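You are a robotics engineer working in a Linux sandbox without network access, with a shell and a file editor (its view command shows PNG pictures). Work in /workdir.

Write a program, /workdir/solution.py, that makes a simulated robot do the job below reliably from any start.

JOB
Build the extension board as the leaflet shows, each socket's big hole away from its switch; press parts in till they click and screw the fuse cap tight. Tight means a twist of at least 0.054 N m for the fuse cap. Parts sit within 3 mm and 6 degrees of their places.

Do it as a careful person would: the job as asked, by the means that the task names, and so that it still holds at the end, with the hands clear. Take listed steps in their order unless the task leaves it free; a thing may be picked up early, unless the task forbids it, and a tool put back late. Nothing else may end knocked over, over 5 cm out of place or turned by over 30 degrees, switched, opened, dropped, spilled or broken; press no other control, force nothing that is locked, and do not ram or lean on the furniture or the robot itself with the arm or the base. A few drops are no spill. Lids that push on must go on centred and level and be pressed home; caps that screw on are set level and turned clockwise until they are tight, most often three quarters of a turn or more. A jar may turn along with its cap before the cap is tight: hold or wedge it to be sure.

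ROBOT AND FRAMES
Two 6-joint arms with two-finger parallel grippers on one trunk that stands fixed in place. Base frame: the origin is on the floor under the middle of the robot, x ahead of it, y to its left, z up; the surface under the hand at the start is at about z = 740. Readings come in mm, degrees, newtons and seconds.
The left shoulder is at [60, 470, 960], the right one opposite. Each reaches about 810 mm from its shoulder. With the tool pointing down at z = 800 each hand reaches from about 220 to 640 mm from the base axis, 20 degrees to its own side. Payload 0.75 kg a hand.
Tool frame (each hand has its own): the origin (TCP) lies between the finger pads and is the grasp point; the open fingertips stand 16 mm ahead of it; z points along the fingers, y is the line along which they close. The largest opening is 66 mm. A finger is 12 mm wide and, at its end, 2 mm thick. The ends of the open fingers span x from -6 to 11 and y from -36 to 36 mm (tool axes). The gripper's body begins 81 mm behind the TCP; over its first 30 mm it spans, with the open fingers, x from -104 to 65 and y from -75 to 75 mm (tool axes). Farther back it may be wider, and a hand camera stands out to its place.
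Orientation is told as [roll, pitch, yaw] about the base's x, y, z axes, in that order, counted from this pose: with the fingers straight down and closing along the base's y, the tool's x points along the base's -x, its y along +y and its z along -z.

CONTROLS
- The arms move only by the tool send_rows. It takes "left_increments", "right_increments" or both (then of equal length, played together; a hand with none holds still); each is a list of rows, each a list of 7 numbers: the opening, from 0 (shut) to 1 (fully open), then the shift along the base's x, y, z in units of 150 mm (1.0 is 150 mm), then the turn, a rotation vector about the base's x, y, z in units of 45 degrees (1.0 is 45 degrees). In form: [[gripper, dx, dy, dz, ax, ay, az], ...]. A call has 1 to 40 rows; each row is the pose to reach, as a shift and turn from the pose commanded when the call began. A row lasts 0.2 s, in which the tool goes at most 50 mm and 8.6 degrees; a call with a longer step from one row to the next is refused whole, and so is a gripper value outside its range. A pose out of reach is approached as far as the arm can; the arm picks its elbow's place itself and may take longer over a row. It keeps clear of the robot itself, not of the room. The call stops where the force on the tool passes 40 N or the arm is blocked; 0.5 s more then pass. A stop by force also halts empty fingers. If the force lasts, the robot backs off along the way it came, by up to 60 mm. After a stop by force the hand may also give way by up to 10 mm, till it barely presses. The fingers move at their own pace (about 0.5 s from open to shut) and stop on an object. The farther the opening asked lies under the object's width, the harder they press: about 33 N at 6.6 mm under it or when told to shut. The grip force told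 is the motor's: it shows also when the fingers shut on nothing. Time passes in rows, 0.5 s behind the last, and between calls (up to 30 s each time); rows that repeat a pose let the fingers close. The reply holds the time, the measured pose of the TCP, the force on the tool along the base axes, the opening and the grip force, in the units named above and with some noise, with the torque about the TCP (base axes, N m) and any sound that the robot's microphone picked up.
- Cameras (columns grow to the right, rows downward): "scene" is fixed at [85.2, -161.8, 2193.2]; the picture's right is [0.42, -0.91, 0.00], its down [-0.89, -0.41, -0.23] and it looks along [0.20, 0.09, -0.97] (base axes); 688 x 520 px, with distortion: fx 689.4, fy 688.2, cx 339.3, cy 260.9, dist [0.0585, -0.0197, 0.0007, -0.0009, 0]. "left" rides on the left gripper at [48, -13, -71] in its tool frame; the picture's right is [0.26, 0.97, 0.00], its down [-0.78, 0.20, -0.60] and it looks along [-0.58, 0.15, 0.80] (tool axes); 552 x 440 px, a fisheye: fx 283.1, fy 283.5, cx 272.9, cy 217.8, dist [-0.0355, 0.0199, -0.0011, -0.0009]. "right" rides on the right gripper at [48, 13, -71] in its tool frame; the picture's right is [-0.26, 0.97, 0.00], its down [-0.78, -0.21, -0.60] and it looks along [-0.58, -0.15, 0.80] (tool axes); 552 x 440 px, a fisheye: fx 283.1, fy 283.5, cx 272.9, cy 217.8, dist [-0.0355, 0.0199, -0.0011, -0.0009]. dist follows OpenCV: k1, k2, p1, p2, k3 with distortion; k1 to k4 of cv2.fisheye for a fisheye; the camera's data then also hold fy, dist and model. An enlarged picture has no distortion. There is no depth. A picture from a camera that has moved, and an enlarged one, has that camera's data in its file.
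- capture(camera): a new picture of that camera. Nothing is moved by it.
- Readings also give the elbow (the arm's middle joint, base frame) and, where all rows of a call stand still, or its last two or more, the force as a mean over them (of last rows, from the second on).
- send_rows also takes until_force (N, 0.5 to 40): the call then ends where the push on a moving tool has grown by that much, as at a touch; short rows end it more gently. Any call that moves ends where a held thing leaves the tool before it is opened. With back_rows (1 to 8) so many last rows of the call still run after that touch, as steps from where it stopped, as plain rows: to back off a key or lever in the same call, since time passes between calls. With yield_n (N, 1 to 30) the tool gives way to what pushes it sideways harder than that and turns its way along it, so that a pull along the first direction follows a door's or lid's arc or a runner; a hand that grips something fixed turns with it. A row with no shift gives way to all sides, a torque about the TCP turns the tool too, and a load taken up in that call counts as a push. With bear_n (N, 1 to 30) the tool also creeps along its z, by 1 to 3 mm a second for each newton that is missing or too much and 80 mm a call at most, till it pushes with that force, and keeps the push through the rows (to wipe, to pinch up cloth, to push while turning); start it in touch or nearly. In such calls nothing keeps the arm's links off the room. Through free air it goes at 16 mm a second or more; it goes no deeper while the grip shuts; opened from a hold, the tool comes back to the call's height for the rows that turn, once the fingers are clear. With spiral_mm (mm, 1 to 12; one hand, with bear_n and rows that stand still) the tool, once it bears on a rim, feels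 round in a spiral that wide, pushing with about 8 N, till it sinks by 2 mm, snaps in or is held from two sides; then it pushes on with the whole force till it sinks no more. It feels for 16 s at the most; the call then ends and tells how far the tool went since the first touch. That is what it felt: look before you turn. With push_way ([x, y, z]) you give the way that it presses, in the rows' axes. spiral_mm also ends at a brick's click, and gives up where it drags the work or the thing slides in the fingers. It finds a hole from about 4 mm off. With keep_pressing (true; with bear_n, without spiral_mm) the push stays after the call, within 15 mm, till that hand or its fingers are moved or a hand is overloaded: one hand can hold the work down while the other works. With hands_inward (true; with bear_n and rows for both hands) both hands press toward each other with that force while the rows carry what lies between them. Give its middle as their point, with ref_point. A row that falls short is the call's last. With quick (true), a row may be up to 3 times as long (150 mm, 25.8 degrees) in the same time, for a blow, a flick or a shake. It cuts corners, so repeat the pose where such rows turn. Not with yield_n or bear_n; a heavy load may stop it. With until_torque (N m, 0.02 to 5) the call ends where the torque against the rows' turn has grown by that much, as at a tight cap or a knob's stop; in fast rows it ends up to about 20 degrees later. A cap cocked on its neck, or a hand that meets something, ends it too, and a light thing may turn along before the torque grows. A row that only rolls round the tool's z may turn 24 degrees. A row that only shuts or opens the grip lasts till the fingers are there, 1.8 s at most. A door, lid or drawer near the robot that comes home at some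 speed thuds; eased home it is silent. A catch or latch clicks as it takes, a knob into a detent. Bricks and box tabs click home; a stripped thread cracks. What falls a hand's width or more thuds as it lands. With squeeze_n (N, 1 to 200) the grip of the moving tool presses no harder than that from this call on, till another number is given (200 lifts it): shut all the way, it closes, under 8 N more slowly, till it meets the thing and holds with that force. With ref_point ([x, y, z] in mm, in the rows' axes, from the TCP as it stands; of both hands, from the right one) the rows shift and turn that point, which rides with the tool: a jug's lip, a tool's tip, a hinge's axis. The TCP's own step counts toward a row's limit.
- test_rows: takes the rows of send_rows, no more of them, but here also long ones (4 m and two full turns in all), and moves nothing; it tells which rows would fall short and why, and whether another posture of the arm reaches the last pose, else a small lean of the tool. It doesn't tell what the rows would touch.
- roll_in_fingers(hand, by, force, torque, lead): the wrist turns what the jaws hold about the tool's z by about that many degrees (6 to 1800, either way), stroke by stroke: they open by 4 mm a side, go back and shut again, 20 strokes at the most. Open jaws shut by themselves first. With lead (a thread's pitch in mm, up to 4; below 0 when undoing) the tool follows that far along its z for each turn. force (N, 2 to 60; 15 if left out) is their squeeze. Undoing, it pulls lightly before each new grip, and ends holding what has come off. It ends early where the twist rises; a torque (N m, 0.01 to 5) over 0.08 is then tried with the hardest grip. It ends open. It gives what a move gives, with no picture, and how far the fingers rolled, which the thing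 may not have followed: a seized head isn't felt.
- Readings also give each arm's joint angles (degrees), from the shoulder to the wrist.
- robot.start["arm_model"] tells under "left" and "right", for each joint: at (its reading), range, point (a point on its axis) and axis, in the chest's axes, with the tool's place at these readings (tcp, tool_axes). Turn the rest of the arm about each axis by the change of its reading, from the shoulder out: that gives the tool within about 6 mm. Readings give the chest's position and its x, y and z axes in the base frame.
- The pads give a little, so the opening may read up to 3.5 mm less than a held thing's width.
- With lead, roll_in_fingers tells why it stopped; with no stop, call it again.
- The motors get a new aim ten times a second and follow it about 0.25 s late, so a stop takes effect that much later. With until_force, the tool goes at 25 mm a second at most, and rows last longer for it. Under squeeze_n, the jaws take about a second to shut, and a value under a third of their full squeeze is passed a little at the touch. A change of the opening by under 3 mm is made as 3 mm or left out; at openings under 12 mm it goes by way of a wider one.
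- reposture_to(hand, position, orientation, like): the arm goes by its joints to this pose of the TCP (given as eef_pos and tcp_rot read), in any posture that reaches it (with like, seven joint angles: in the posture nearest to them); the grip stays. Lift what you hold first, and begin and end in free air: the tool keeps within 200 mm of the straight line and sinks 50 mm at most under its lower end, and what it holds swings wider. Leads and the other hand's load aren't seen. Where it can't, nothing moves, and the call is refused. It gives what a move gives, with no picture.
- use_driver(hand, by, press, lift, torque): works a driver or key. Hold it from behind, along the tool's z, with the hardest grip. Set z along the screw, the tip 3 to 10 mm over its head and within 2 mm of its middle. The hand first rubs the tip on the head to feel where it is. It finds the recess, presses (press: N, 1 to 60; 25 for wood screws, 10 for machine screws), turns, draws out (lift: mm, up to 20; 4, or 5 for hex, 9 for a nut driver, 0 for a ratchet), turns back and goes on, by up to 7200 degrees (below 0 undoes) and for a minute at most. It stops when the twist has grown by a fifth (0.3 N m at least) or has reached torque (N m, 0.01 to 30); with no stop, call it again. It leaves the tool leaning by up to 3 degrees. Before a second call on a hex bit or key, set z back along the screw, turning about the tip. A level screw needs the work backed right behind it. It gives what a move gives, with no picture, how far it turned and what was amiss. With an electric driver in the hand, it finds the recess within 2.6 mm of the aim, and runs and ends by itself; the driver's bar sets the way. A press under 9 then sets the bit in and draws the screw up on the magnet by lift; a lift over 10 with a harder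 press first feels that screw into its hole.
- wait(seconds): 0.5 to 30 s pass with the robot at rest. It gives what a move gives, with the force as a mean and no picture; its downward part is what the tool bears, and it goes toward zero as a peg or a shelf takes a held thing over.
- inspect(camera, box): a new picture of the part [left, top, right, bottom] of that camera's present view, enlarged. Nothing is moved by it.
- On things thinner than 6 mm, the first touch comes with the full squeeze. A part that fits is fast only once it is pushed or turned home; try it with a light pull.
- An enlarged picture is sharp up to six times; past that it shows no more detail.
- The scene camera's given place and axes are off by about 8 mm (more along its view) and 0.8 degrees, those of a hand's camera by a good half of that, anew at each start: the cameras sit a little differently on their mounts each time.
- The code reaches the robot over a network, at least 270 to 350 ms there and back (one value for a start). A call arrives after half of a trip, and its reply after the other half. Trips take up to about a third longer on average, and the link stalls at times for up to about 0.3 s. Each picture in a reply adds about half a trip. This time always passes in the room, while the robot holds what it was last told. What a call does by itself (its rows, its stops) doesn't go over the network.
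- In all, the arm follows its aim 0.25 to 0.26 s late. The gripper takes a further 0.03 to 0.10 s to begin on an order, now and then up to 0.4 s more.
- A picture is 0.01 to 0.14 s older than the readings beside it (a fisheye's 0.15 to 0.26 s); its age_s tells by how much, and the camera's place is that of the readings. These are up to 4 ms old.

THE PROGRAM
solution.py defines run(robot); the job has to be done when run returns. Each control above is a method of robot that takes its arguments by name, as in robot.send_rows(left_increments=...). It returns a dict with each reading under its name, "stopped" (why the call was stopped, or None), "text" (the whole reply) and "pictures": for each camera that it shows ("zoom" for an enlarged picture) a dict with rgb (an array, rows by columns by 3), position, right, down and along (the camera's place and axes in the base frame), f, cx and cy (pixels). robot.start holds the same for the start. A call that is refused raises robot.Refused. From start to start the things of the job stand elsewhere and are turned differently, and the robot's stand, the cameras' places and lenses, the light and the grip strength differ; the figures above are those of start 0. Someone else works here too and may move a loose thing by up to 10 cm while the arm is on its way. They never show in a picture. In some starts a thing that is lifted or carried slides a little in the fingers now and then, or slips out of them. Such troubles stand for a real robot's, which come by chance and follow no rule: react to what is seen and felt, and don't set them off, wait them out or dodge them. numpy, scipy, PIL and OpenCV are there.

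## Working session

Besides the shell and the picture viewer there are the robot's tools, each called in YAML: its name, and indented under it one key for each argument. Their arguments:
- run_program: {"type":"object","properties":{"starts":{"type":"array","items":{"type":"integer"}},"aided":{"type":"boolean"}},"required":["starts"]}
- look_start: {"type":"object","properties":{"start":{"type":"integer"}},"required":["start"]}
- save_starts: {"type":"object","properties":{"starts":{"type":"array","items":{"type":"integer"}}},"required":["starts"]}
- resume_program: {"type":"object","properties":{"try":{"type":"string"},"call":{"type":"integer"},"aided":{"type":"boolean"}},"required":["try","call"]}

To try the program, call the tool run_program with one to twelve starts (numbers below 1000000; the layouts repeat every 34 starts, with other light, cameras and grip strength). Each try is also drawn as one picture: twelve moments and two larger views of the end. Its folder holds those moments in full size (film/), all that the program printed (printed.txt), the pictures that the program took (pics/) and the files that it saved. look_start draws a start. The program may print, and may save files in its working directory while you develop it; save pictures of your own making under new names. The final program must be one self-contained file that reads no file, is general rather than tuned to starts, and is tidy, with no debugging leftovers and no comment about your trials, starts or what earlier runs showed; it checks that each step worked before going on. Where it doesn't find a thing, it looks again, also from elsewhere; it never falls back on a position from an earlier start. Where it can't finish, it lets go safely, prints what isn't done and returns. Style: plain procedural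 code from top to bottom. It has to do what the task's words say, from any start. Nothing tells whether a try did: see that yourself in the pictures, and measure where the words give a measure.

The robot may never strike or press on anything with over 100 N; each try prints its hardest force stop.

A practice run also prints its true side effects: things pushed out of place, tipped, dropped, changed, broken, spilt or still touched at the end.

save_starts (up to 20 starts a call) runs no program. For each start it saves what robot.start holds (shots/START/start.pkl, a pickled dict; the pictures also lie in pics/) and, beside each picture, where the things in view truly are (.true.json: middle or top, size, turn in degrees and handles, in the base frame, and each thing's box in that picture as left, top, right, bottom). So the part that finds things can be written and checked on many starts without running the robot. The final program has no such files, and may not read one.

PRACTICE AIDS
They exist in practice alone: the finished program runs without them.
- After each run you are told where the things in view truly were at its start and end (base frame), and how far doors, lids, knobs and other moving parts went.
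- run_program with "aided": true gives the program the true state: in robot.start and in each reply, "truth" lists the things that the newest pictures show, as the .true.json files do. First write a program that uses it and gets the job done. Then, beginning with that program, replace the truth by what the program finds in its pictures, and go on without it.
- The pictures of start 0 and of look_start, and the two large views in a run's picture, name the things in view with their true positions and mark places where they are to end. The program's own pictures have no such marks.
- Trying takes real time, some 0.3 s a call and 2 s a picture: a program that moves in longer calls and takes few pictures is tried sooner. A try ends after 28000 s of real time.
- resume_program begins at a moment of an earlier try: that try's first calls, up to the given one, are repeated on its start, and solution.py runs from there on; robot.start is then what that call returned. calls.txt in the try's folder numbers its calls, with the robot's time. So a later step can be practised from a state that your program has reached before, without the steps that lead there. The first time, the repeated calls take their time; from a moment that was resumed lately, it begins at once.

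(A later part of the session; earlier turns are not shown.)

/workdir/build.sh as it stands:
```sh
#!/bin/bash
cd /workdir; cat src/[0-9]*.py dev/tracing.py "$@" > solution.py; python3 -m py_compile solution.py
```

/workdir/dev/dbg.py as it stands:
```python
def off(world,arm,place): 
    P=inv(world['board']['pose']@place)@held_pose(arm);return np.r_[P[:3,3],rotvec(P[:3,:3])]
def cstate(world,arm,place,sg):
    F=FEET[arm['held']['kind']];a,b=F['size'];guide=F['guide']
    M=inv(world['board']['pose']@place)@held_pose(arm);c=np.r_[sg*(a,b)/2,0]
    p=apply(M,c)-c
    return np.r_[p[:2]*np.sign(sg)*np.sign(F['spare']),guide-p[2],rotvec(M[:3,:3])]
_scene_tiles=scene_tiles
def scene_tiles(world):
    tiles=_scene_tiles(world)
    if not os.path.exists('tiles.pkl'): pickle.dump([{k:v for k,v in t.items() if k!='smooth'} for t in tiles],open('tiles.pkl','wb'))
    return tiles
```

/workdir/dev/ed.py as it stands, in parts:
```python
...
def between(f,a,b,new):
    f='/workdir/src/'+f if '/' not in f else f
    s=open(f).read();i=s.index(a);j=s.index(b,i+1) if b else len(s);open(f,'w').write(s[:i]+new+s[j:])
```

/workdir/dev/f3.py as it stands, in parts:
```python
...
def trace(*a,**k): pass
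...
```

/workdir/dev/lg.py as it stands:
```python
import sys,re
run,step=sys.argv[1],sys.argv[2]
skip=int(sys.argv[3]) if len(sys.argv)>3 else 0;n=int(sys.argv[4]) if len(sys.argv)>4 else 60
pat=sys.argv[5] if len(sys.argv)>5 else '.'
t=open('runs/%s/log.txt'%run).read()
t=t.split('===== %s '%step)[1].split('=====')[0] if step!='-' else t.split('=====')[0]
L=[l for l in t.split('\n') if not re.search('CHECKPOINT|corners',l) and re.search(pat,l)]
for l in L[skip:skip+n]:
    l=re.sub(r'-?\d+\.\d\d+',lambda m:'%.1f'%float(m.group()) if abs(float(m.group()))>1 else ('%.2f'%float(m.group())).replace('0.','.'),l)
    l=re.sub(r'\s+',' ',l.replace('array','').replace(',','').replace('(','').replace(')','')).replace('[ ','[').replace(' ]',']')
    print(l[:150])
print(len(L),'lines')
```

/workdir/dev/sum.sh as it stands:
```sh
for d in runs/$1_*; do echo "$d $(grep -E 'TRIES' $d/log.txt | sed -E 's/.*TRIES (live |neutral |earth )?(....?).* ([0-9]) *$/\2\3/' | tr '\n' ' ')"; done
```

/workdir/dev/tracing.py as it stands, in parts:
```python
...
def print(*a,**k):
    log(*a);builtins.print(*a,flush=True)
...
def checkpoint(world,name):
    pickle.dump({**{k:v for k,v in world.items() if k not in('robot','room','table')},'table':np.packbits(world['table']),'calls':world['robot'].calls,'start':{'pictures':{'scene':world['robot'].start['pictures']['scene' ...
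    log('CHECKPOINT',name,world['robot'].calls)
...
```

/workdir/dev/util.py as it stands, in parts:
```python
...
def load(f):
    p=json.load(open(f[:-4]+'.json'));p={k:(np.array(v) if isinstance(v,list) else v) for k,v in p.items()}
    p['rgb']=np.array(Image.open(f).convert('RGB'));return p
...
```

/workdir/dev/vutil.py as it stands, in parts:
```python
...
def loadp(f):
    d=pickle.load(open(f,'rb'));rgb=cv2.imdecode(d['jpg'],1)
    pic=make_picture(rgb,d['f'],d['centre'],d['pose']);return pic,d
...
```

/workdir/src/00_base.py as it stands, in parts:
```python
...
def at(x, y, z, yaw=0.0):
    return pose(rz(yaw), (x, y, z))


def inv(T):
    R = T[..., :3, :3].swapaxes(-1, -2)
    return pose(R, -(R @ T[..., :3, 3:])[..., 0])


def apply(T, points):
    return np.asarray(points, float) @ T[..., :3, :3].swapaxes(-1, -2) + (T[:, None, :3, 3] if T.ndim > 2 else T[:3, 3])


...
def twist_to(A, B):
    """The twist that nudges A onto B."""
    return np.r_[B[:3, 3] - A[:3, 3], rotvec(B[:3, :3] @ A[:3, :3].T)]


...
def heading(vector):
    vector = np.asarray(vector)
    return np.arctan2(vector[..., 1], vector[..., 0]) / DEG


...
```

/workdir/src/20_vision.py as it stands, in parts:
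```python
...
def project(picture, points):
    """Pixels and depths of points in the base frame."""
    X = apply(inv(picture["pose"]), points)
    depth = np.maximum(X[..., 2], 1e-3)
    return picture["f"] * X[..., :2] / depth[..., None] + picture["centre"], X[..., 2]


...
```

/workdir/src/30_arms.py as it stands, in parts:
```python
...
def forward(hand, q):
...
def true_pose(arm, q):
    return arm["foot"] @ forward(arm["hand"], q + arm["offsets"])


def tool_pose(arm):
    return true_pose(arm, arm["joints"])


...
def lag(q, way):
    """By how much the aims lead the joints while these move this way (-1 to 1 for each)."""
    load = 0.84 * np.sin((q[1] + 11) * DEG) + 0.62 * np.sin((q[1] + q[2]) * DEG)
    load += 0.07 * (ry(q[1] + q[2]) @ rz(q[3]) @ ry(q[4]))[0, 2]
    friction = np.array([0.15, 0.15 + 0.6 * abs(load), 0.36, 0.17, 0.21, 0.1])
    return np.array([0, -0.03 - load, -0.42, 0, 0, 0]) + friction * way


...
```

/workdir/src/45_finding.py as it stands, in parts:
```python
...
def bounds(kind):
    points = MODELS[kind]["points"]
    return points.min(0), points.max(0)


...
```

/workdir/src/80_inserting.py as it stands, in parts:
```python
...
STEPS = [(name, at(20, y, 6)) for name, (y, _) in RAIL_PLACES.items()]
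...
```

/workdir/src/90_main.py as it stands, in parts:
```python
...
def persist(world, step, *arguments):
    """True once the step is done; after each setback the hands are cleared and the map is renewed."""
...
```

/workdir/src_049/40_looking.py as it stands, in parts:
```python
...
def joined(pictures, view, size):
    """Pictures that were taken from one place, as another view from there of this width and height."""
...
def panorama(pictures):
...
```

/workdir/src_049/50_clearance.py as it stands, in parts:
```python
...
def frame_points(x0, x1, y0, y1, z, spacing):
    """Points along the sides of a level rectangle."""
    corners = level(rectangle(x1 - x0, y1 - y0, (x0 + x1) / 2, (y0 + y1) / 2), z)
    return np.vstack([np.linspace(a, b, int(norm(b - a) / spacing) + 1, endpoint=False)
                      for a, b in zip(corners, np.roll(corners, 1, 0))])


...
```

View /workdir/v/m.png

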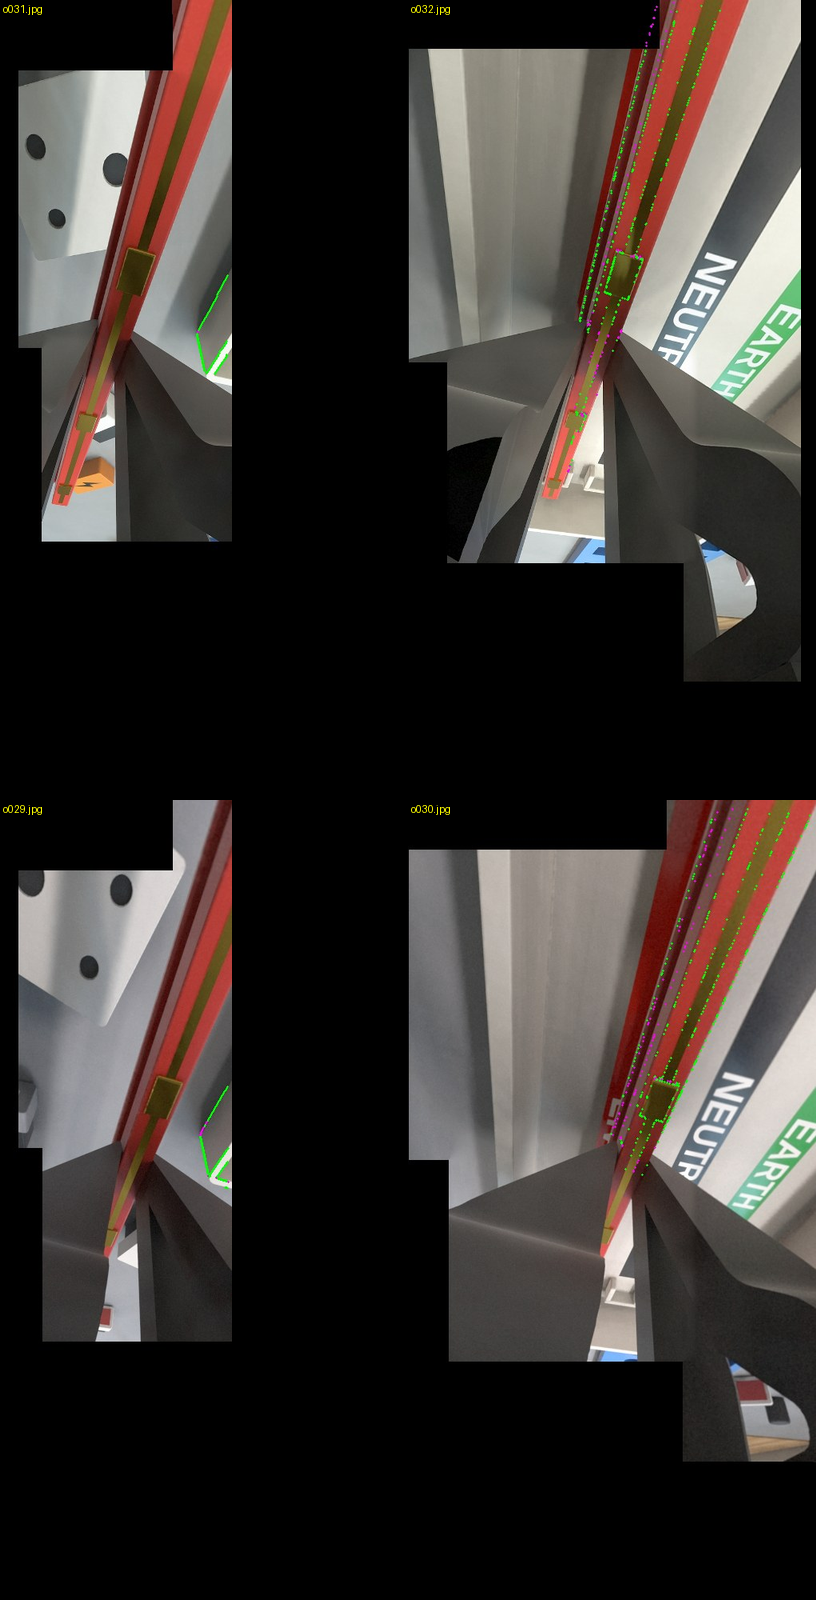

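```bash
cd /workdir && cat > dev/t64.py <<'E'
exec(open('dev/vutil.py').read())
pic,d=loadp('runs/051_start7/p031.pkl')
print(pic['rgb'].shape,pic['f'],pic['centre'])
arm=d['arms']['left'];B=d['fits'][0]
print('board',B[:3,3],heading(B[:3,0]),'tool',tool_pose(arm)[:3,3])
low,high=bounds('live rail')
rim=apply(B@at(20,-27,6),frame_points(low[0]-45,high[0]+45,low[1]-45,high[1]+45,7,30))
X=apply(inv(tool_pose(arm)@arm['camera']),rim)
print((X[:,:2]/X[:,2:]).T.round(1))
print(project(pic,rim)[0].T.round())
E
python3 dev/t64.py; grep -n aside runs/051_start7/log.txt | head -12; ls runs/051_start7/pics | head -0; cat mont.py
```

```text
(1000, 290, 3) 384.6153846153846 [145.28 500.  ]
board [429.76   6.13 738.77] -90.59262251195291 tool [318.92 -89.32 826.3 ]
[[  0.6   0.5   0.3   0.2 -42.5  10.8   4.6   2.8   2.    1.5   1.2   1.    0.8   0.7  -4.8  -7.6 -12.1 -20.6   0.1   0.1   0.2   0.3   0.4   0.6   0.9   1.5   3.1  29.7]
 [  0.1   0.    0.   -0.   39.3  -9.3  -3.6  -2.   -1.2  -0.8  -0.5  -0.3  -0.1  -0.   10.6  12.8  16.2  22.6  -0.   -0.1  -0.3  -0.5  -0.8  -1.2  -1.8  -3.1  -6.6 -64.1]]
[[      365.       320.       273.       225.  70240394.      8056.      2340.      1375.       976.       759.       622.       527.       459.       406.  32221232.  41726023.  51230813.
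   60735603.       175.       195.       221.       257.       308.       386.       522.       816.      1935.  29536421.]
 [      521.       512.       502.       491. -67765346.     -6592.     -1305.      -413.       -44.       157.       284.       371.       435.       483. -75655002. -73682588. -71710174.
  -69737760.       480.       433.       372.       290.       172.        -8.      -321.     -1001.     -3584. -68454148.]]
35:[87] aside [-80 -80  10] 2.565134072541541 
49:[109] aside [-80 -80  10] 2.565134072541541 
62:[131] aside [-80 -80  10] 2.565134072541541 
75:[149] aside [-80 -80  10] 2.565134072541541 
95:[198] aside [-80 -80  40] 2.5225927091345492 
109:[221] aside [-80 120  40] 2.5200239118478507 
120:[241] aside [-40 120  70] 2.5263963775015355 
131:[258] aside [-80 -80  70] 2.523763875646728 
156:[294] aside [-120  -80   10] 2.5263963775015355 
182:[331] aside [-120  -80   40] 2.5200239118478507 
197:[355] aside [-120  -80   40] 2.5200239118478507 
211:[378] aside [-120  -80   40] 2.5200239118478507 
import sys
from PIL import Image, ImageDraw
def mont(files,out,cols=2,scale=1.0,label=True):
    ims=[Image.open(f).convert('RGB') for f in files]
    ims=[i.resize((int(i.width*scale),int(i.height*scale)),Image.LANCZOS) if scale!=1 else i for i in ims]
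    w=max(i.width for i in ims);h=max(i.height for i in ims)
    rows=(len(ims)+cols-1)//cols
    M=Image.new('RGB',(w*cols,h*rows))
    for j,im in enumerate(ims):
        if label: ImageDraw.Draw(im).text((3,3),files[j].split('/')[-1],fill=(255,255,0))
        M.paste(im,((j%cols)*w,(j//cols)*h))
    M.save(out)
if __name__=='__main__':
    mont(sys.argv[4:],sys.argv[1],int(sys.argv[2]),float(sys.argv[3]))
```

```bash
cd /workdir && ls runs/051_start7/pics | wc -l; ls runs/051_start7/pics | grep -E "^(0?11[0-5])" ; sed -n 108,116p runs/051_start7/calls.txt; ls runs/051_start7/pics | sed -n 1,6p | tr '\n' ' '
```

```text
1030
1100_zoom.json
1100_zoom.png
1101_zoom.json
1101_zoom.png
1102_zoom.json
1102_zoom.png
1105_zoom.json
1105_zoom.png
1106_zoom.json
1106_zoom.png
1107_zoom.json
1107_zoom.png
1108_zoom.json
1108_zoom.png
1119_zoom.json
1119_zoom.png
111_zoom.json
111_zoom.png
1120_zoom.json
1120_zoom.png
1121_zoom.json
1121_zoom.png
1122_zoom.json
1122_zoom.png
1125_zoom.json
1125_zoom.png
1126_zoom.json
1126_zoom.png
1127_zoom.json
1127_zoom.png
1128_zoom.json
1128_zoom.png
112_zoom.json
112_zoom.png
1139_zoom.json
1139_zoom.png
113_zoom.json
113_zoom.png
1140_zoom.json
1140_zoom.png
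1141_zoom.json
1141_zoom.png
1142_zoom.json
1142_zoom.png
1146_zoom.json
1146_zoom.png
1147_zoom.json
1147_zoom.png
1148_zoom.json
1148_zoom.png
1149_zoom.json
1149_zoom.png
114_zoom.json
114_zoom.png
1155_zoom.json
1155_zoom.png
1156_zoom.json
1156_zoom.png
1157_zoom.json
1157_zoom.png
1158_zoom.json
1158_zoom.png
1159_zoom.json
1159_zoom.png
108 309.1 s inspect
109 312.2 s send_rows
110 315.1 s send_rows
111 315.5 s inspect
112 316.0 s inspect
113 316.6 s inspect
114 317.1 s inspect
115 320.4 s send_rows
116 323.7 s send_rows
000_left.json 000_left.png 000_right.json 000_right.png 000_scene.json 000_scene.png 
```

```bash
cd /workdir && for n in 111 112 113 114; do python3 -c "
import json;from PIL import Image
d=json.load(open('runs/051_start7/pics/${n}_zoom.json'));print({k:(v if not isinstance(v,list) else [round(x,2) for x in v]) for k,v in d.items() if k in('f','cx','cy','along')},Image.open('runs/051_start7/pics/${n}_zoom.png').size)"; done; python3 mont.py v/m.png 4 0.5 runs/051_start7/pics/11[1-4]_zoom.png
```

```text
{'along': [0.16, -0.67, -0.72], 'f': 603.8, 'cx': 197.1, 'cy': 648.3} (552, 552)
{'along': [0.16, -0.67, -0.72], 'f': 787.3, 'cx': 193.2, 'cy': 177.1} (552, 552)
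{'along': [0.16, -0.67, -0.72], 'f': 279.2, 'cx': -46.9, 'cy': 598.5} (552, 552)
{'along': [0.16, -0.67, -0.72], 'f': 399.9, 'cx': -150.9, 'cy': 195.2} (552, 552)
```

View /workdir/v/m.png

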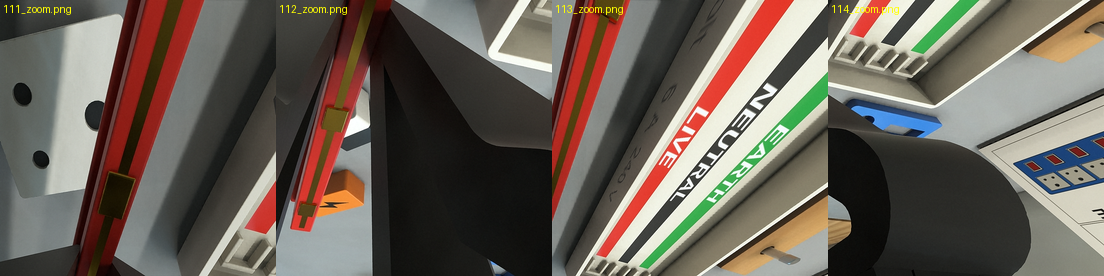

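```bash
cd /workdir && python3 dev/lg.py 051_start20 4 0 999 'in\?|board|press' | cut -c1-100 | head -20; python3 dev/lg.py 051_start3 15 0 999 'dipped|in\?' | cut -c1-100 | head -12;  python3 dev/lg.py 051_start3 18 0 999 'dipped|in\?' | cut -c1-100 | head; python3 dev/lg.py 051_start16 5 0 999 'dipped|in\?|Setb' | cut -c1-100 | head -14
```

```text
[415] board .76 [-.71 .56 -1.4 -.11 .42 -.07] #86
[432] in? 3.3 [-.37 .71 2.6 .06 .28 .16] 
[438] board .81 [.68 .31 1.2 .05 .08 .03] #89
[453] in? 10.2 [12.1 -6.3 9.0 .47 .35 -1.1] 
[459] board .83 [-0.7 -3.6 .33 .07 -.12 .12] #92
[475] in? 8.9 [-1.7 4.0 4.6 2.1 1.0 -0.8] 
[481] board .81 [3.6 1.3 .47 .03 .06 -1.1] #95
[498] in? 1.4 [-.13 0.7 .74 -.36 .14 0.4] 
[500] press 12 [-.28 .65 -.04 1.0 -.64 -.41] [0.4 -4.3 15.1] 
[501] press 20 [-.65 .62 .16 2.3 -1.7 -.95] [-2.2 -2.9 19.] 
[502] press 27 [-.79 .64 -.79 2.9 -2.3 -1.2] [4.7 -11.2 26.8] 
11 lines
[838] dipped [-1.2 -.65 .55 -16.8 -17.1 .36] [-0.7 2.7 12.3] 
[842] in? 18.4 [2.0 1.2 16.9 -8.4 -8.8 -.92] 
[851] dipped [-1.6 -0. 1.5 0.2 24.0 .07] [-2.8 1.3 9.3] 
[856] in? 17.0 [-.01 1.9 16.0 .55 10.0 1.2] 
[890] dipped [-1.4 -1.3 .73 -16.7 -17.2 -.12] [-3.5 3.1 11.3] 
[895] in? 15.9 [.83 7.4 15.8 1.3 -.48 -.41] 
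[904] dipped [-1. -0. 1.2 .34 23.8 -.13] [-2. 1.2 8.2] 
[909] in? 16.4 [1.7 1.8 15.9 1.0 4.9 .53] 
[917] dipped [-1.1 -.93 2.5 17.2 17.0 .18] [-1.3 0. 4.3] 
[922] in? 14.9 [1.4 .87 14.9 .08 .29 0.8] 
[932] dipped [.74 -1.2 .94 -24.0 -.57 0.2] [0.1 1.7 13.1] 
[936] in? 17.8 [2.0 2.0 16.7 -12.4 -.04 -.24] 
[1575] dipped [-.96 0. 1.5 -.14 9.7 .31] [-1.4 -0.2 3.1] 
[1581] in? 8.6 [-.08 3.4 8.5 .44 -0.2 -.09] 
[1589] dipped [-0.6 -.29 1.5 -6.7 6.8 0.2] [1.4 -0.4 2.7] 
[1625] dipped [-1.3 -0. 1.3 -.07 9.9 -0.] [0.3 -0.8 2.8] 
[1632] in? 8.1 [.43 4.1 8.0 0.7 -.17 .19] 
[1640] dipped [-1.7 -.74 1.6 -7.1 7.0 -.12] [1.7 0.4 3.] 
[1647] in? 8.5 [1.6 3.1 8.4 .39 -.19 -.11] 
[1657] dipped [-.62 .21 1.6 -9.9 .17 0.] [0.3 0.6 3.1] 
[1664] in? 5.6 [-.79 -0.1 4.8 0.4 6.7 .11] 
9 lines
[347] dipped [-3.5 -2.2 5.5 -10.9 24.0 -.03] [2. -0.8 3.9] 
[352] in? 14.2 [-.77 -0. 12.2 .15 11.9 -0.1] 
Setback: the charger doesn't go in.
[388] dipped [-1.6 -3.1 1.1 11.4 24.0 -.33] [-1.4 0.9 10.5] 
[391] in? 29.5 [1.5 2.9 21.9 11.7 23.9 -0.1] 
[401] dipped [-3.3 -3.4 5.7 -11.1 23.7 -.03] [2.4 -0.5 1.2] 
[408] in? 6.7 [.18 -.11 6.4 .59 -.28 .14] 
7 lines
```

```bash
cd /workdir && cat > dev/t62.py <<'E'
exec(open('dev/vutil.py').read())
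last=None;n=0
for f in sorted(glob.glob('runs/%s/p*.pkl'%sys.argv[1]))[int(sys.argv[2]):]:
    d=pickle.load(open(f,'rb'))
    a=d['arms'][sys.argv[3]]
    if last is not None and np.allclose(last,a['aim']): continue
    last=a['aim']
    R=a['aim']-a['joints']-lag(a['target'],a['way'])
    tw=twist_to(true_pose(a,a['target']+a['bias']),tool_pose(a))
    bw=twist_to(true_pose(a,a['target']),true_pose(a,a['target']+a['bias']))
    print(f[-7:-4],' '.join('%4.0f'%x for x in a['target'][:5]),''.join('+' if w>.9 else '-' if w<-.9 else '0' for w in a['way']),'res',' '.join('%5.2f'%x for x in R[:5]),'|',' '.join('%4.1f'%x for x in tw[:3]),'bias',' '.join('%4.1f'%x for x in bw[:3]))
    n+=1
    if n>=int(sys.argv[4]): break
E
python3 dev/t62.py 051_start3 277 left 16; echo;  python3 dev/t62.py 051_start3 431 left 16
```

```text
278  -27   63   31    2   72 ++-+-+ res -0.10  0.16 -1.04 -0.12  1.04 |  0.6  1.3 -3.6 bias  0.0  0.0  0.0
279  -27   63   31    2   73 ---0+0 res  0.01 -0.71  1.47 -0.14 -1.08 |  0.3  0.3  0.0 bias  1.5 -1.2  2.0
280  -21   31   82   -8   80 +-+-++ res  0.16 -0.04  0.47 -0.16 -0.13 |  1.6 -1.4  1.6 bias  0.0  0.0  0.0
282  -29   22  105   10   48 --++-- res  0.12 -0.14  0.63  0.37 -0.34 |  1.5 -2.8  1.7 bias  0.0  0.0  0.0
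284  -20   34   85   -9   72 000000 res  0.26 -0.12  0.77  0.05 -0.75 |  0.8 -2.7  2.6 bias  0.1  0.2 -2.2
286  -21   31   83   -8   79 ---++- res  0.19  0.19  0.03 -0.15  0.19 |  0.6 -1.2  1.4 bias  0.0  0.0  0.0
288  -32   34   86   14   73 -+++-- res  0.10 -0.31  0.57  0.25 -0.03 |  1.4 -2.7 -0.3 bias  0.0  0.0  0.0
290  -20   35   84   -9   73 000000 res  0.22 -0.09  0.75  0.06 -0.62 |  1.2 -2.6  2.7 bias  0.0  0.1 -2.5
292  -21   32   82   -9   80 ---++0 res  0.24 -0.06  0.25 -0.18  0.15 |  1.1 -1.7  0.4 bias  0.0  0.0  0.0
294  -28   48   62    6   98 -+-++- res  0.16 -0.28  0.42  0.07  0.05 |  0.7 -2.1 -0.9 bias  0.0  0.0  0.0
296  -21   34   85   -9   72 000000 res  0.22 -0.03  0.65 -0.01 -0.48 |  1.3 -2.4  2.6 bias  0.0  0.0 -2.2
298  -21   31   83   -8   79 +--++0 res  0.03  0.04  0.49 -0.23 -0.29 |  1.7 -0.1  2.4 bias  0.0  0.0  0.0
300  -29   22  105   10   48 --++-- res  0.13 -0.07  0.52  0.24 -0.44 |  0.8 -2.1  1.6 bias  0.0  0.0  0.0
302  -21   34   85   -9   72 000000 res  0.02  0.06  0.76  0.30 -0.74 |  1.6 -1.9  4.1 bias -0.4 -0.5 -4.0
304  -21   31   82   -9   79 ++---+ res  0.19  0.03 -0.15 -0.13  0.37 | -0.0 -1.1 -0.7 bias  0.0  0.0  0.0
306  -29   22  105   10   48 --++-- res  0.13 -0.05  0.41  0.06 -0.28 |  1.0 -1.7  1.4 bias  0.0  0.0  0.0

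432  -97  -22  122    0   80 --+++- res  0.38  0.28  0.05 -0.10 -0.23 | -1.1  1.0  1.4 bias  0.0  0.0  0.0
435  -60   45   67    0   68 ++-+-+ res  0.21  0.02  0.13 -0.29 -0.02 | -0.5 -1.2  0.8 bias  0.0  0.0  0.0
436  -60   45   68    0   68 ----+0 res  0.38 -0.09  0.32 -0.03 -0.15 | -2.4 -2.6  0.8 bias  1.5 -1.2  0.7
437  -24   24   94    1   63 +-++-- res  0.17  0.11  0.21 -0.27 -0.04 |  1.0 -1.0  1.8 bias  0.0  0.0  0.0
439  -29   30   90   10   66 -+-++- res  0.02  0.09 -0.06  0.09 -0.03 | -0.5 -0.2  0.4 bias  0.0  0.0  0.0
441  -24   28   97    0   55 000000 res  0.20  0.01  0.34 -0.04 -0.38 |  0.2 -1.7  1.5 bias  1.0  0.3 -1.4
443  -24   24   94    0   63 ---0+- res  0.12  0.25 -0.17 -0.09  0.14 | -0.4 -0.6  1.1 bias  0.0  0.0  0.0
445  -26   33   85    4   73 -+-++- res  0.10  0.21 -0.28 -0.12  0.26 | -0.4 -0.2  0.3 bias  0.0  0.0  0.0
447  -36   26  104   -0   51 -++--+ res  0.27 -0.34  0.57  0.10 -0.07 |  0.9 -3.4 -0.2 bias  0.0  0.0  0.0
448  -31   33   87   -8   75 ++---- res -0.05 -0.11  0.11 -0.18 -0.15 |  0.4  0.9 -0.4 bias  0.0  0.0  0.0
449  -38   25  105    0   51 --++-+ res  0.16 -0.14  0.62  0.03 -0.11 |  2.0 -3.1  1.4 bias  0.0  0.0  0.0
450  -37   26  105    0   52 ---0+0 res  0.28 -0.24  0.34  0.37 -0.09 | -0.7 -3.2 -0.3 bias -0.8  0.4 -0.6
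451  -24   24   94   -1   62 +++--0 res -0.03 -0.38  0.58  0.08 -0.14 |  2.2 -0.9 -0.3 bias  0.0  0.0  0.0
453  -29   30   89    9   66 -+-++- res -0.00 -0.43  0.59  0.17 -0.24 |  1.4 -1.3 -0.8 bias  0.0  0.0  0.0
455  -24   29   96   -1   55 000000 res  0.09 -0.26  0.54 -0.05 -0.18 |  1.8 -1.4  0.3 bias -0.1  0.0 -0.2
457  -24   25   93   -1   63 ---0+- res  0.17 -0.08  0.21 -0.17  0.14 |  1.1 -1.4  0.3 bias  0.0  0.0  0.0
```

```bash
cd /workdir && cat > dev/e1.py <<'E'
exec(open('dev/ed.py').read())
between('src/40_looking.py','def panorama(pictures):','def hand_picture','''def panorama(pictures):
    """Joins enlarged parts of one camera's view."""
    slopes = np.vstack([([(0, 0), picture["rgb"].shape[1::-1]] - picture["centre"]) / picture["f"] for picture in pictures])
    slopes = np.clip(slopes, -1.7, 1.7)
    f = min(max(picture["f"] for picture in pictures), 1150 / np.ptp(slopes, axis=0).max())
    view = {"f": f, "centre": -slopes.min(0) * f, "pose": pictures[-1]["pose"]}
    return joined(pictures, view, (np.ptp(slopes, axis=0) * f).astype(int))


''')
E
cat dev/ed.py; python3 dev/e1.py; sed -n '/^def panorama/,/^def fingers/p' src/40_looking.py | head -14; cat >> dev/dbg.py <<'E'
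MOVES=[]
_follow=follow
def follow(world,arm,path,extra=0.0,pressing=False,**options):
    start=arm['joints']
    r=_follow(world,arm,path,extra,pressing,**options)
    MOVES.append(dict(kind='move',call=world['robot'].calls,hand=arm['hand'],start=start,path=np.array(path),aim=arm['aim'],target=arm['target'],way=arm['way'],bias=arm['bias'],joints=arm['joints'],t=r['time_s'],force=arm['force'],held=arm['held'] and arm['held']['kind'],caller=sys._getframe(1).f_code.co_name))
    return r
_hand_picture=hand_picture
def hand_picture(world,arm,points,largest=330):
    before=arm['joints'];p=_hand_picture(world,arm,points,largest);r=world['robot'].last
    MOVES.append(dict(kind='picture',call=world['robot'].calls,hand=arm['hand'],start=before,aim=arm['aim'],target=arm['target'],way=arm['way'],bias=arm['bias'],joints=arm['joints'],t=r.get('time_s'),keys=list(r)))
    if len(MOVES)%10==0 or 1: pickle.dump(MOVES,open('moves.pkl','wb'))
    return p
import sys
E
cat > dev/r_first.py <<'E'
STEPS_RUN=3
def build(world, first):
    for number, (kind, place) in list(enumerate(STEPS))[first:STEPS_RUN]:
        world["step"] = number
        trace("=====", number, kind)
        if not persist(world, fit_part, kind, place): break
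        checkpoint(world, "done%d" % number)
E
./build.sh dev/dbg.py dev/r_first.py
```

```text
def sub(f,a,b):
    f='/workdir/src/'+f if '/' not in f else f
    s=open(f).read();assert s.count(a)==1,(f,a,s.count(a));open(f,'w').write(s.replace(a,b))
def between(f,a,b,new):
    f='/workdir/src/'+f if '/' not in f else f
    s=open(f).read();i=s.index(a);j=s.index(b,i+1) if b else len(s);open(f,'w').write(s[:i]+new+s[j:])
def panorama(pictures):
    """Joins enlarged parts of one camera's view."""
    slopes = np.vstack([([(0, 0), picture["rgb"].shape[1::-1]] - picture["centre"]) / picture["f"] for picture in pictures])
    slopes = np.clip(slopes, -1.7, 1.7)
    f = min(max(picture["f"] for picture in pictures), 1150 / np.ptp(slopes, axis=0).max())
    view = {"f": f, "centre": -slopes.min(0) * f, "pose": pictures[-1]["pose"]}
    return joined(pictures, view, (np.ptp(slopes, axis=0) * f).astype(int))


def hand_picture(world, arm, points, largest=330):
    pictures = enlarge(world, arm["hand"], arm["lens"], apply(inv(tool_pose(arm) @ arm["camera"]), points), largest)
    if not pictures:
        raise Setback(f"the {arm['hand']} camera doesn't look at the work")
    picture = panorama(pictures) if len(pictures) > 1 else pictures[0]
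```

run_program:
  starts: [20,7]

```text
start 20: the program ran to its end; ended at 553 s after 248 calls; force stops 1, the hardest at 44 N; side effects: none; picture: runs/053_start20/film.png
truly, at the start (base frame, mm): board shell middle [444.0, 45.0, 757.0], turned -95.0 degrees; earth rail middle [425.0, 328.0, 748.0], turned -69.0 degrees; neutral rail middle [325.0, 348.0, 748.0], turned -100.0 degrees; live rail middle [256.0, 412.0, 748.0], turned 93.0 degrees; surge guard middle [284.0, -407.0, 748.0], turned -48.0 degrees; grid frame middle [650.0, 294.0, 746.0], turned 9.0 degrees; socket module middle [276.0, 169.0, 754.0], turned 135.0 degrees; switch module middle [269.0, -188.0, 751.0], turned 7.0 degrees; socket module middle [307.0, -2.0, 754.0], turned 70.0 degrees; switch module middle [592.0, -239.0, 751.0], turned -56.0 degrees; socket module middle [380.0, -157.0, 754.0], turned 155.0 degrees; switch module middle [600.0, -131.0, 751.0], turned 87.0 degrees; socket module middle [308.0, -251.0, 754.0], turned -69.0 degrees; switch module middle [354.0, -315.0, 751.0], turned -92.0 degrees; charging module middle [269.0, -85.0, 751.0], turned -90.0 degrees; pilot lamp middle [335.0, 100.0, 747.0], turned 176.0 degrees
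truly, at the end (base frame, mm): board shell middle [441.0, 39.0, 757.0], turned -95.0 degrees; earth rail middle [466.0, 17.0, 754.0], turned 85.0 degrees; neutral rail middle [440.0, 19.0, 754.0], turned 85.0 degrees; live rail middle [413.0, 21.0, 754.0], turned -95.0 degrees; cartridge fuse middle [589.0, -62.0, 760.0], turned -83.0 degrees; surge guard middle [284.0, -407.0, 748.0], turned -48.0 degrees; grid frame middle [650.0, 294.0, 746.0], turned 9.0 degrees; socket module middle [276.0, 169.0, 754.0], turned 135.0 degrees; switch module middle [269.0, -188.0, 751.0], turned 7.0 degrees; socket module middle [307.0, -2.0, 754.0], turned 70.0 degrees; switch module middle [592.0, -239.0, 751.0], turned -56.0 degrees; socket module middle [380.0, -157.0, 754.0], turned 155.0 degrees; switch module middle [600.0, -131.0, 751.0], turned 87.0 degrees; socket module middle [308.0, -251.0, 754.0], turned -69.0 degrees; switch module middle [354.0, -315.0, 751.0], turned -92.0 degrees; charging module middle [269.0, -85.0, 751.0], turned -90.0 degrees

start 7: the program ran to its end; ended at 525 s after 223 calls; force stops 0; side effects: none; picture: runs/053_start7/film.png
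truly, at the start (base frame, mm): board shell middle [435.0, 30.0, 757.0], turned -90.0 degrees; earth rail middle [365.0, 325.0, 748.0], turned -85.0 degrees; neutral rail middle [320.0, 340.0, 748.0], turned -90.0 degrees; live rail middle [259.0, 336.0, 748.0], turned -106.0 degrees; cartridge fuse middle [545.0, -25.0, 760.0], turned -90.0 degrees; surge guard middle [349.0, -269.0, 748.0], turned 135.0 degrees; grid frame middle [562.0, 414.0, 746.0], turned -142.0 degrees; socket module middle [264.0, 183.0, 754.0], turned 180.0 degrees; switch module middle [343.0, -183.0, 751.0], turned -41.0 degrees; socket module middle [331.0, 95.0, 754.0], turned -133.0 degrees; switch module middle [606.0, -204.0, 751.0], turned 24.0 degrees; socket module middle [250.0, 108.0, 754.0], turned 179.0 degrees; switch module middle [289.0, -306.0, 751.0], turned 83.0 degrees; socket module middle [310.0, -48.0, 754.0], turned -66.0 degrees; switch module middle [238.0, -22.0, 751.0], turned 90.0 degrees; charging module middle [270.0, -188.0, 751.0], turned 132.0 degrees
truly, at the end (base frame, mm): board shell middle [427.0, 22.0, 757.0], turned -90.0 degrees; earth rail middle [454.0, 2.0, 754.0], turned 90.0 degrees; neutral rail middle [428.0, 2.0, 754.0], turned 90.0 degrees; live rail middle [401.0, 2.0, 754.0], turned -90.0 degrees; cartridge fuse middle [545.0, -25.0, 760.0], turned -90.0 degrees; surge guard middle [349.0, -269.0, 748.0], turned 135.0 degrees; grid frame middle [562.0, 414.0, 746.0], turned -142.0 degrees; socket module middle [264.0, 183.0, 754.0], turned 180.0 degrees; switch module middle [343.0, -183.0, 751.0], turned -41.0 degrees; socket module middle [331.0, 95.0, 754.0], turned -133.0 degrees; switch module middle [606.0, -204.0, 751.0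], turned 24.0 degrees; socket module middle [250.0, 108.0, 754.0], turned 179.0 degrees; switch module middle [289.0, -306.0, 751.0], turned 83.0 degrees; socket module middle [310.0, -48.0, 754.0], turned -66.0 degrees; switch module middle [238.0, -22.0, 751.0], turned 90.0 degrees; charging module middle [270.0, -188.0, 751.0], turned 132.0 degrees
```

```bash
cd /workdir && bash dev/sum.sh 053; grep -h ROBOT runs/053_start20/log.txt | cut -c1-200 | head -5; cat > dev/t65.py <<'E'
exec(open('dev/vutil.py').read())
M=pickle.load(open('runs/%s/moves.pkl'%sys.argv[1],'rb'))
a,b=int(sys.argv[2]),int(sys.argv[3])
for m in M:
    if a<=m['call']<=b:
        h=m['hand'];tw=twist_to(forward(h,m['target']+m['bias']),forward(h,m['joints']))
        print(m['call'],m.get('caller','PIC')[:8].ljust(8),'%6.1f'%m['t'],''.join('+' if w>.9 else '-' if w<-.9 else '0' for w in m['way']),' '.join('%4.1f'%x for x in tw[:3]),'| j',' '.join('%5.2f'%x for x in (m['joints']-m['target']-m['bias'])[:5]),'| b',' '.join('%4.1f'%x for x in twist_to(forward(h,m['target']),forward(h,m['target']+m['bias']))[:3]))
E
python3 dev/t65.py 053_start7 76 125
```

```text
runs/053_start20 rail3 rail1 rail1 
runs/053_start7 rail1 rail3 rail1 
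[242] ROBOT send_rows stopped in row 3 (left hand): the force on the tool passed its limit at 44 N (the readings are from after the stop); the commanded pose is now the measured one
76 travel    253.8 +++--+ -0.6  0.2  0.2 | j -0.01 -0.21  0.21 -0.06 -0.15 | b  0.0  0.0  0.0Traceback (most recent call last):
  File "/workdir/dev/t65.py", line 7, in <module>
    print(m['call'],m.get('caller','PIC')[:8].ljust(8),'%6.1f'%m['t'],''.join('+' if w>.9 else '-' if w<-.9 else '0' for w in m['way']),' '.join('%4.1f'%x for x in tw[:3]),'| j',' '.join('%5.2f'%x for x in (m['joints']-m['target']-m['bias'])[:5]),'| b',' '.join('%4.1f'%x for x in twist_to(forward(h,m['target']),forward(h,m['target']+m['bias']))[:3]))
                                                       ~~~~~~~^~~~~~~
TypeError: must be real number, not NoneType
```

```bash
cd /workdir && sed -i "s/'%6.1f'%m\['t'\],//" dev/t65.py && python3 dev/t65.py 053_start7 76 150 | cut -c1-82
```

```text
76 travel   +++--+ -0.6  0.2  0.2 | j -0.01 -0.21  0.21 -0.06 -0.15 | b  0.0  0.0 
77 PIC      +++--+ -1.5 -1.3  0.4 | j -0.45 -0.28  0.25 -0.07 -0.18 | b  0.0  0.0 
78 arrive   +++--+  0.9  0.1 -0.6 | j  0.08  0.18 -0.07 -0.10 -0.21 | b  0.0  0.0 
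79 glide    +++--+  1.1  0.7  0.6 | j  0.07 -0.11 -0.15  0.82  0.16 | b  0.0  0.0 
80 set_grip +++--+  1.7 -0.7  0.6 | j  0.11 -0.08 -0.13 -0.38 -0.08 | b  0.0  0.0 
81 glide    0--++-  1.6 -1.0 -0.3 | j  0.08  0.35 -0.36 -0.24  0.06 | b  0.0  0.0 
82 PIC      0--++-  0.8 -2.0  0.7 | j -0.23  0.09 -0.34 -0.16  0.24 | b  0.0  0.0 
83 travel   -+-++- -0.8  0.6  0.1 | j -0.04  0.03 -0.09 -0.02  0.35 | b  0.0  0.0 
87 PIC      -+-++- -1.6 -0.9 -0.1 | j -0.17  0.37 -0.73  0.00  0.64 | b  0.0  0.0 
88 travel   +-+--+  0.2  0.8 -1.7 | j  0.03  0.05  0.24  0.12 -0.25 | b  0.0  0.0 
89 glide    --++-- -0.1  0.4 -0.6 | j  0.03  0.05 -0.00 -0.15  0.06 | b  0.0  0.0 
90 arrive   ++++--  0.3  0.4 -1.2 | j -0.01  0.13  0.06  0.35 -0.12 | b  0.0  0.0 
91 sink     ++++--  0.0  1.0 -0.7 | j  0.00 -0.07  0.34  0.38 -0.24 | b  0.0  0.0 
92 sink     ++++--  0.0  0.8 -0.6 | j -0.03 -0.00  0.18  0.39 -0.06 | b  0.0  0.0 
93 work_in  -+--++  1.3  1.8 -0.8 | j  0.18  0.06  0.05  0.05  0.09 | b -0.0 -0.1 
94 work_in  +-+---  2.2  1.8  1.5 | j  0.28 -0.22  0.10 -0.05  0.07 | b -0.0 -0.1 
95 work_in  --++--  5.2  2.2  2.9 | j  0.57 -0.30  0.05  0.09 -0.19 | b  0.0 -0.1 
96 work_in  ++--++  1.3  1.4  0.5 | j  0.17 -0.21  0.36  0.10 -0.31 | b -0.1 -0.1 
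97 work_in  ++--++  0.6  1.7  1.0 | j  0.32 -0.58  1.01 -0.60 -0.73 | b -0.1 -0.2 
98 work_in  +-+--+ -2.7 -2.7  0.8 | j -0.25 -0.28  0.45 -0.43 -0.58 | b -0.1 -0.2 
99 relax    000000  0.3  0.3 -1.0 | j  0.00  0.06  0.08  0.12 -0.19 | b -0.1 -0.2 
103 PIC      000000 -0.5 -1.3 -0.4 | j -0.17  0.17 -0.25  0.15  0.02 | b -0.1 -0.2
104 glide    0+00-0  0.1 -0.2  0.3 | j -0.00 -0.13  0.21 -0.02 -0.29 | b -0.1 -0.2
105 press    0+00-0  0.4  0.1 -0.1 | j -0.08 -0.02  0.05  0.37 -0.14 | b -0.1 -0.2
106 press    0+00-0  0.5 -0.3 -0.2 | j -0.02  0.01  0.03  0.14 -0.23 | b -0.1 -0.2
107 set_grip 0+00-0  0.3 -0.4  0.1 | j -0.05 -0.03  0.05  0.14 -0.21 | b -0.1 -0.2
108 glide    0--++- -0.1  0.1  0.3 | j -0.02 -0.01 -0.05  0.06  0.11 | b -0.2 -0.1
109 travel   --++-- -0.6  1.0 -0.3 | j  0.07 -0.14  0.22 -0.32 -0.09 | b  0.0  0.0
111 PIC      --++-- -1.9  0.8  0.2 | j -0.09 -0.25  0.30 -0.31  0.02 | b  0.0  0.0
112 travel   +-+-+- -1.4 -1.5  1.6 | j -0.32 -0.34  0.04 -0.24  0.29 | b  0.0  0.0
113 PIC      +-+-+- -3.0 -1.2  2.3 | j -0.43 -0.64  0.34 -0.26  0.31 | b  0.0  0.0
114 arrive   ++++--  0.6 -1.0  0.2 | j -0.24  0.03 -0.09  0.32 -0.02 | b  0.0  0.0
115 arrive   ++++-- -0.1  0.7 -1.0 | j  0.14  0.15  0.04 -0.04 -0.14 | b -0.5  0.8
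116 arrive   ++++--  1.1  0.1 -0.1 | j  0.21 -0.04  0.05 -0.06 -0.39 | b -0.0 -0.4
117 glide    ++++--  0.6  0.8  0.2 | j  0.25 -0.17  0.21  0.02 -0.39 | b  0.0 -0.4
118 set_grip ++++--  0.3  1.0 -0.1 | j  0.28 -0.12  0.24 -0.04 -0.40 | b  0.0 -0.4
119 glide    0---++  0.8 -0.0  0.0 | j  0.21 -0.03 -0.02 -0.22 -0.20 | b -0.1 -0.4
120 PIC      0---++ -0.7 -0.1  0.4 | j  0.05 -0.25  0.21 -0.25 -0.19 | b -0.1 -0.4
121 travel   -++--+ -1.0  0.9 -1.1 | j -0.10  0.12 -0.05  0.16  0.34 | b  0.0  0.0
125 PIC      -++--+ -1.6 -0.4 -1.7 | j -0.21  0.43 -0.55  0.18  0.52 | b  0.0  0.0
126 travel   +++--+ -0.2  1.9 -4.7 | j  0.04  0.12  0.67  0.18 -0.53 | b  0.0  0.0
127 glide    --++-- -1.9  1.5 -1.0 | j  0.04 -0.29  0.69 -0.41 -0.33 | b  0.0  0.0
128 arrive   ++++-- -0.7  0.7 -0.7 | j -0.01 -0.13  0.44  0.17 -0.36 | b  0.0  0.0
129 sink     ++++-- -0.8  1.0 -0.5 | j  0.01 -0.24  0.63  0.16 -0.52 | b  0.0  0.0
130 sink     ++0+-- -0.1  2.4 -1.4 | j  0.12 -0.19  0.73  0.30 -0.52 | b  0.0  0.0
131 work_in  +-++-- -0.3 -0.1  0.3 | j -0.05 -0.18  0.40  0.38 -0.48 | b -0.0 -0.1
132 work_in  -+-++- -0.3  0.4  1.9 | j -0.05 -0.37  0.41  0.32 -0.17 | b -0.0 -0.1
133 work_in  --++--  2.9  1.1  2.8 | j  0.28 -0.26 -0.00  0.12  0.02 | b -0.0 -0.1
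134 work_in  ++--++  2.4  0.1  3.0 | j  0.07 -0.27  0.00  0.47 -0.12 | b -0.1 -0.1
135 work_in  ++--++  1.8 -0.4  4.6 | j -0.00 -0.80  0.72  0.35 -0.76 | b -0.1 -0.1
136 relax    000000  0.6  0.0 -1.0 | j  0.14  0.31 -0.41 -0.29  0.24 | b -0.1 -0.1
140 PIC      000000  0.1 -1.5 -0.7 | j -0.00  0.50 -0.87 -0.26  0.49 | b -0.1 -0.1
141 glide    0--0+-  0.9  0.7  0.1 | j  0.02  0.14 -0.32  0.30  0.35 | b -0.1 -0.1
142 travel   -++0-0 -2.8  0.2 -2.4 | j -0.23 -0.03  0.52  0.01 -0.27 | b  0.0  0.0
144 PIC      -++0-0 -3.2 -1.3 -2.6 | j -0.34  0.33 -0.16  0.03  0.04 | b  0.0  0.0
145 travel   +++--+ -0.9  2.6 -4.3 | j  0.08  0.03  0.77  0.06 -0.34 | b  0.0  0.0
146 glide    --++-- -1.0  0.3 -1.2 | j  0.05  0.03  0.08 -0.52 -0.03 | b  0.0  0.0
147 arrive   ++++-- -0.3  1.4 -1.8 | j  0.10  0.01  0.31 -0.14 -0.20 | b  0.0  0.0
148 arrive   ++++-- -0.6  0.8 -0.9 | j  0.04 -0.13  0.47  0.02 -0.43 | b  0.3 -1.1
149 sink     ++++-- -0.5  1.3  0.1 | j  0.05 -0.35  0.72  0.17 -0.54 | b  0.3 -1.2
150 sink     ++0+-- -0.8  0.8  0.5 | j  0.02 -0.34  0.58  0.00 -0.39 | b  0.3 -1.2
```

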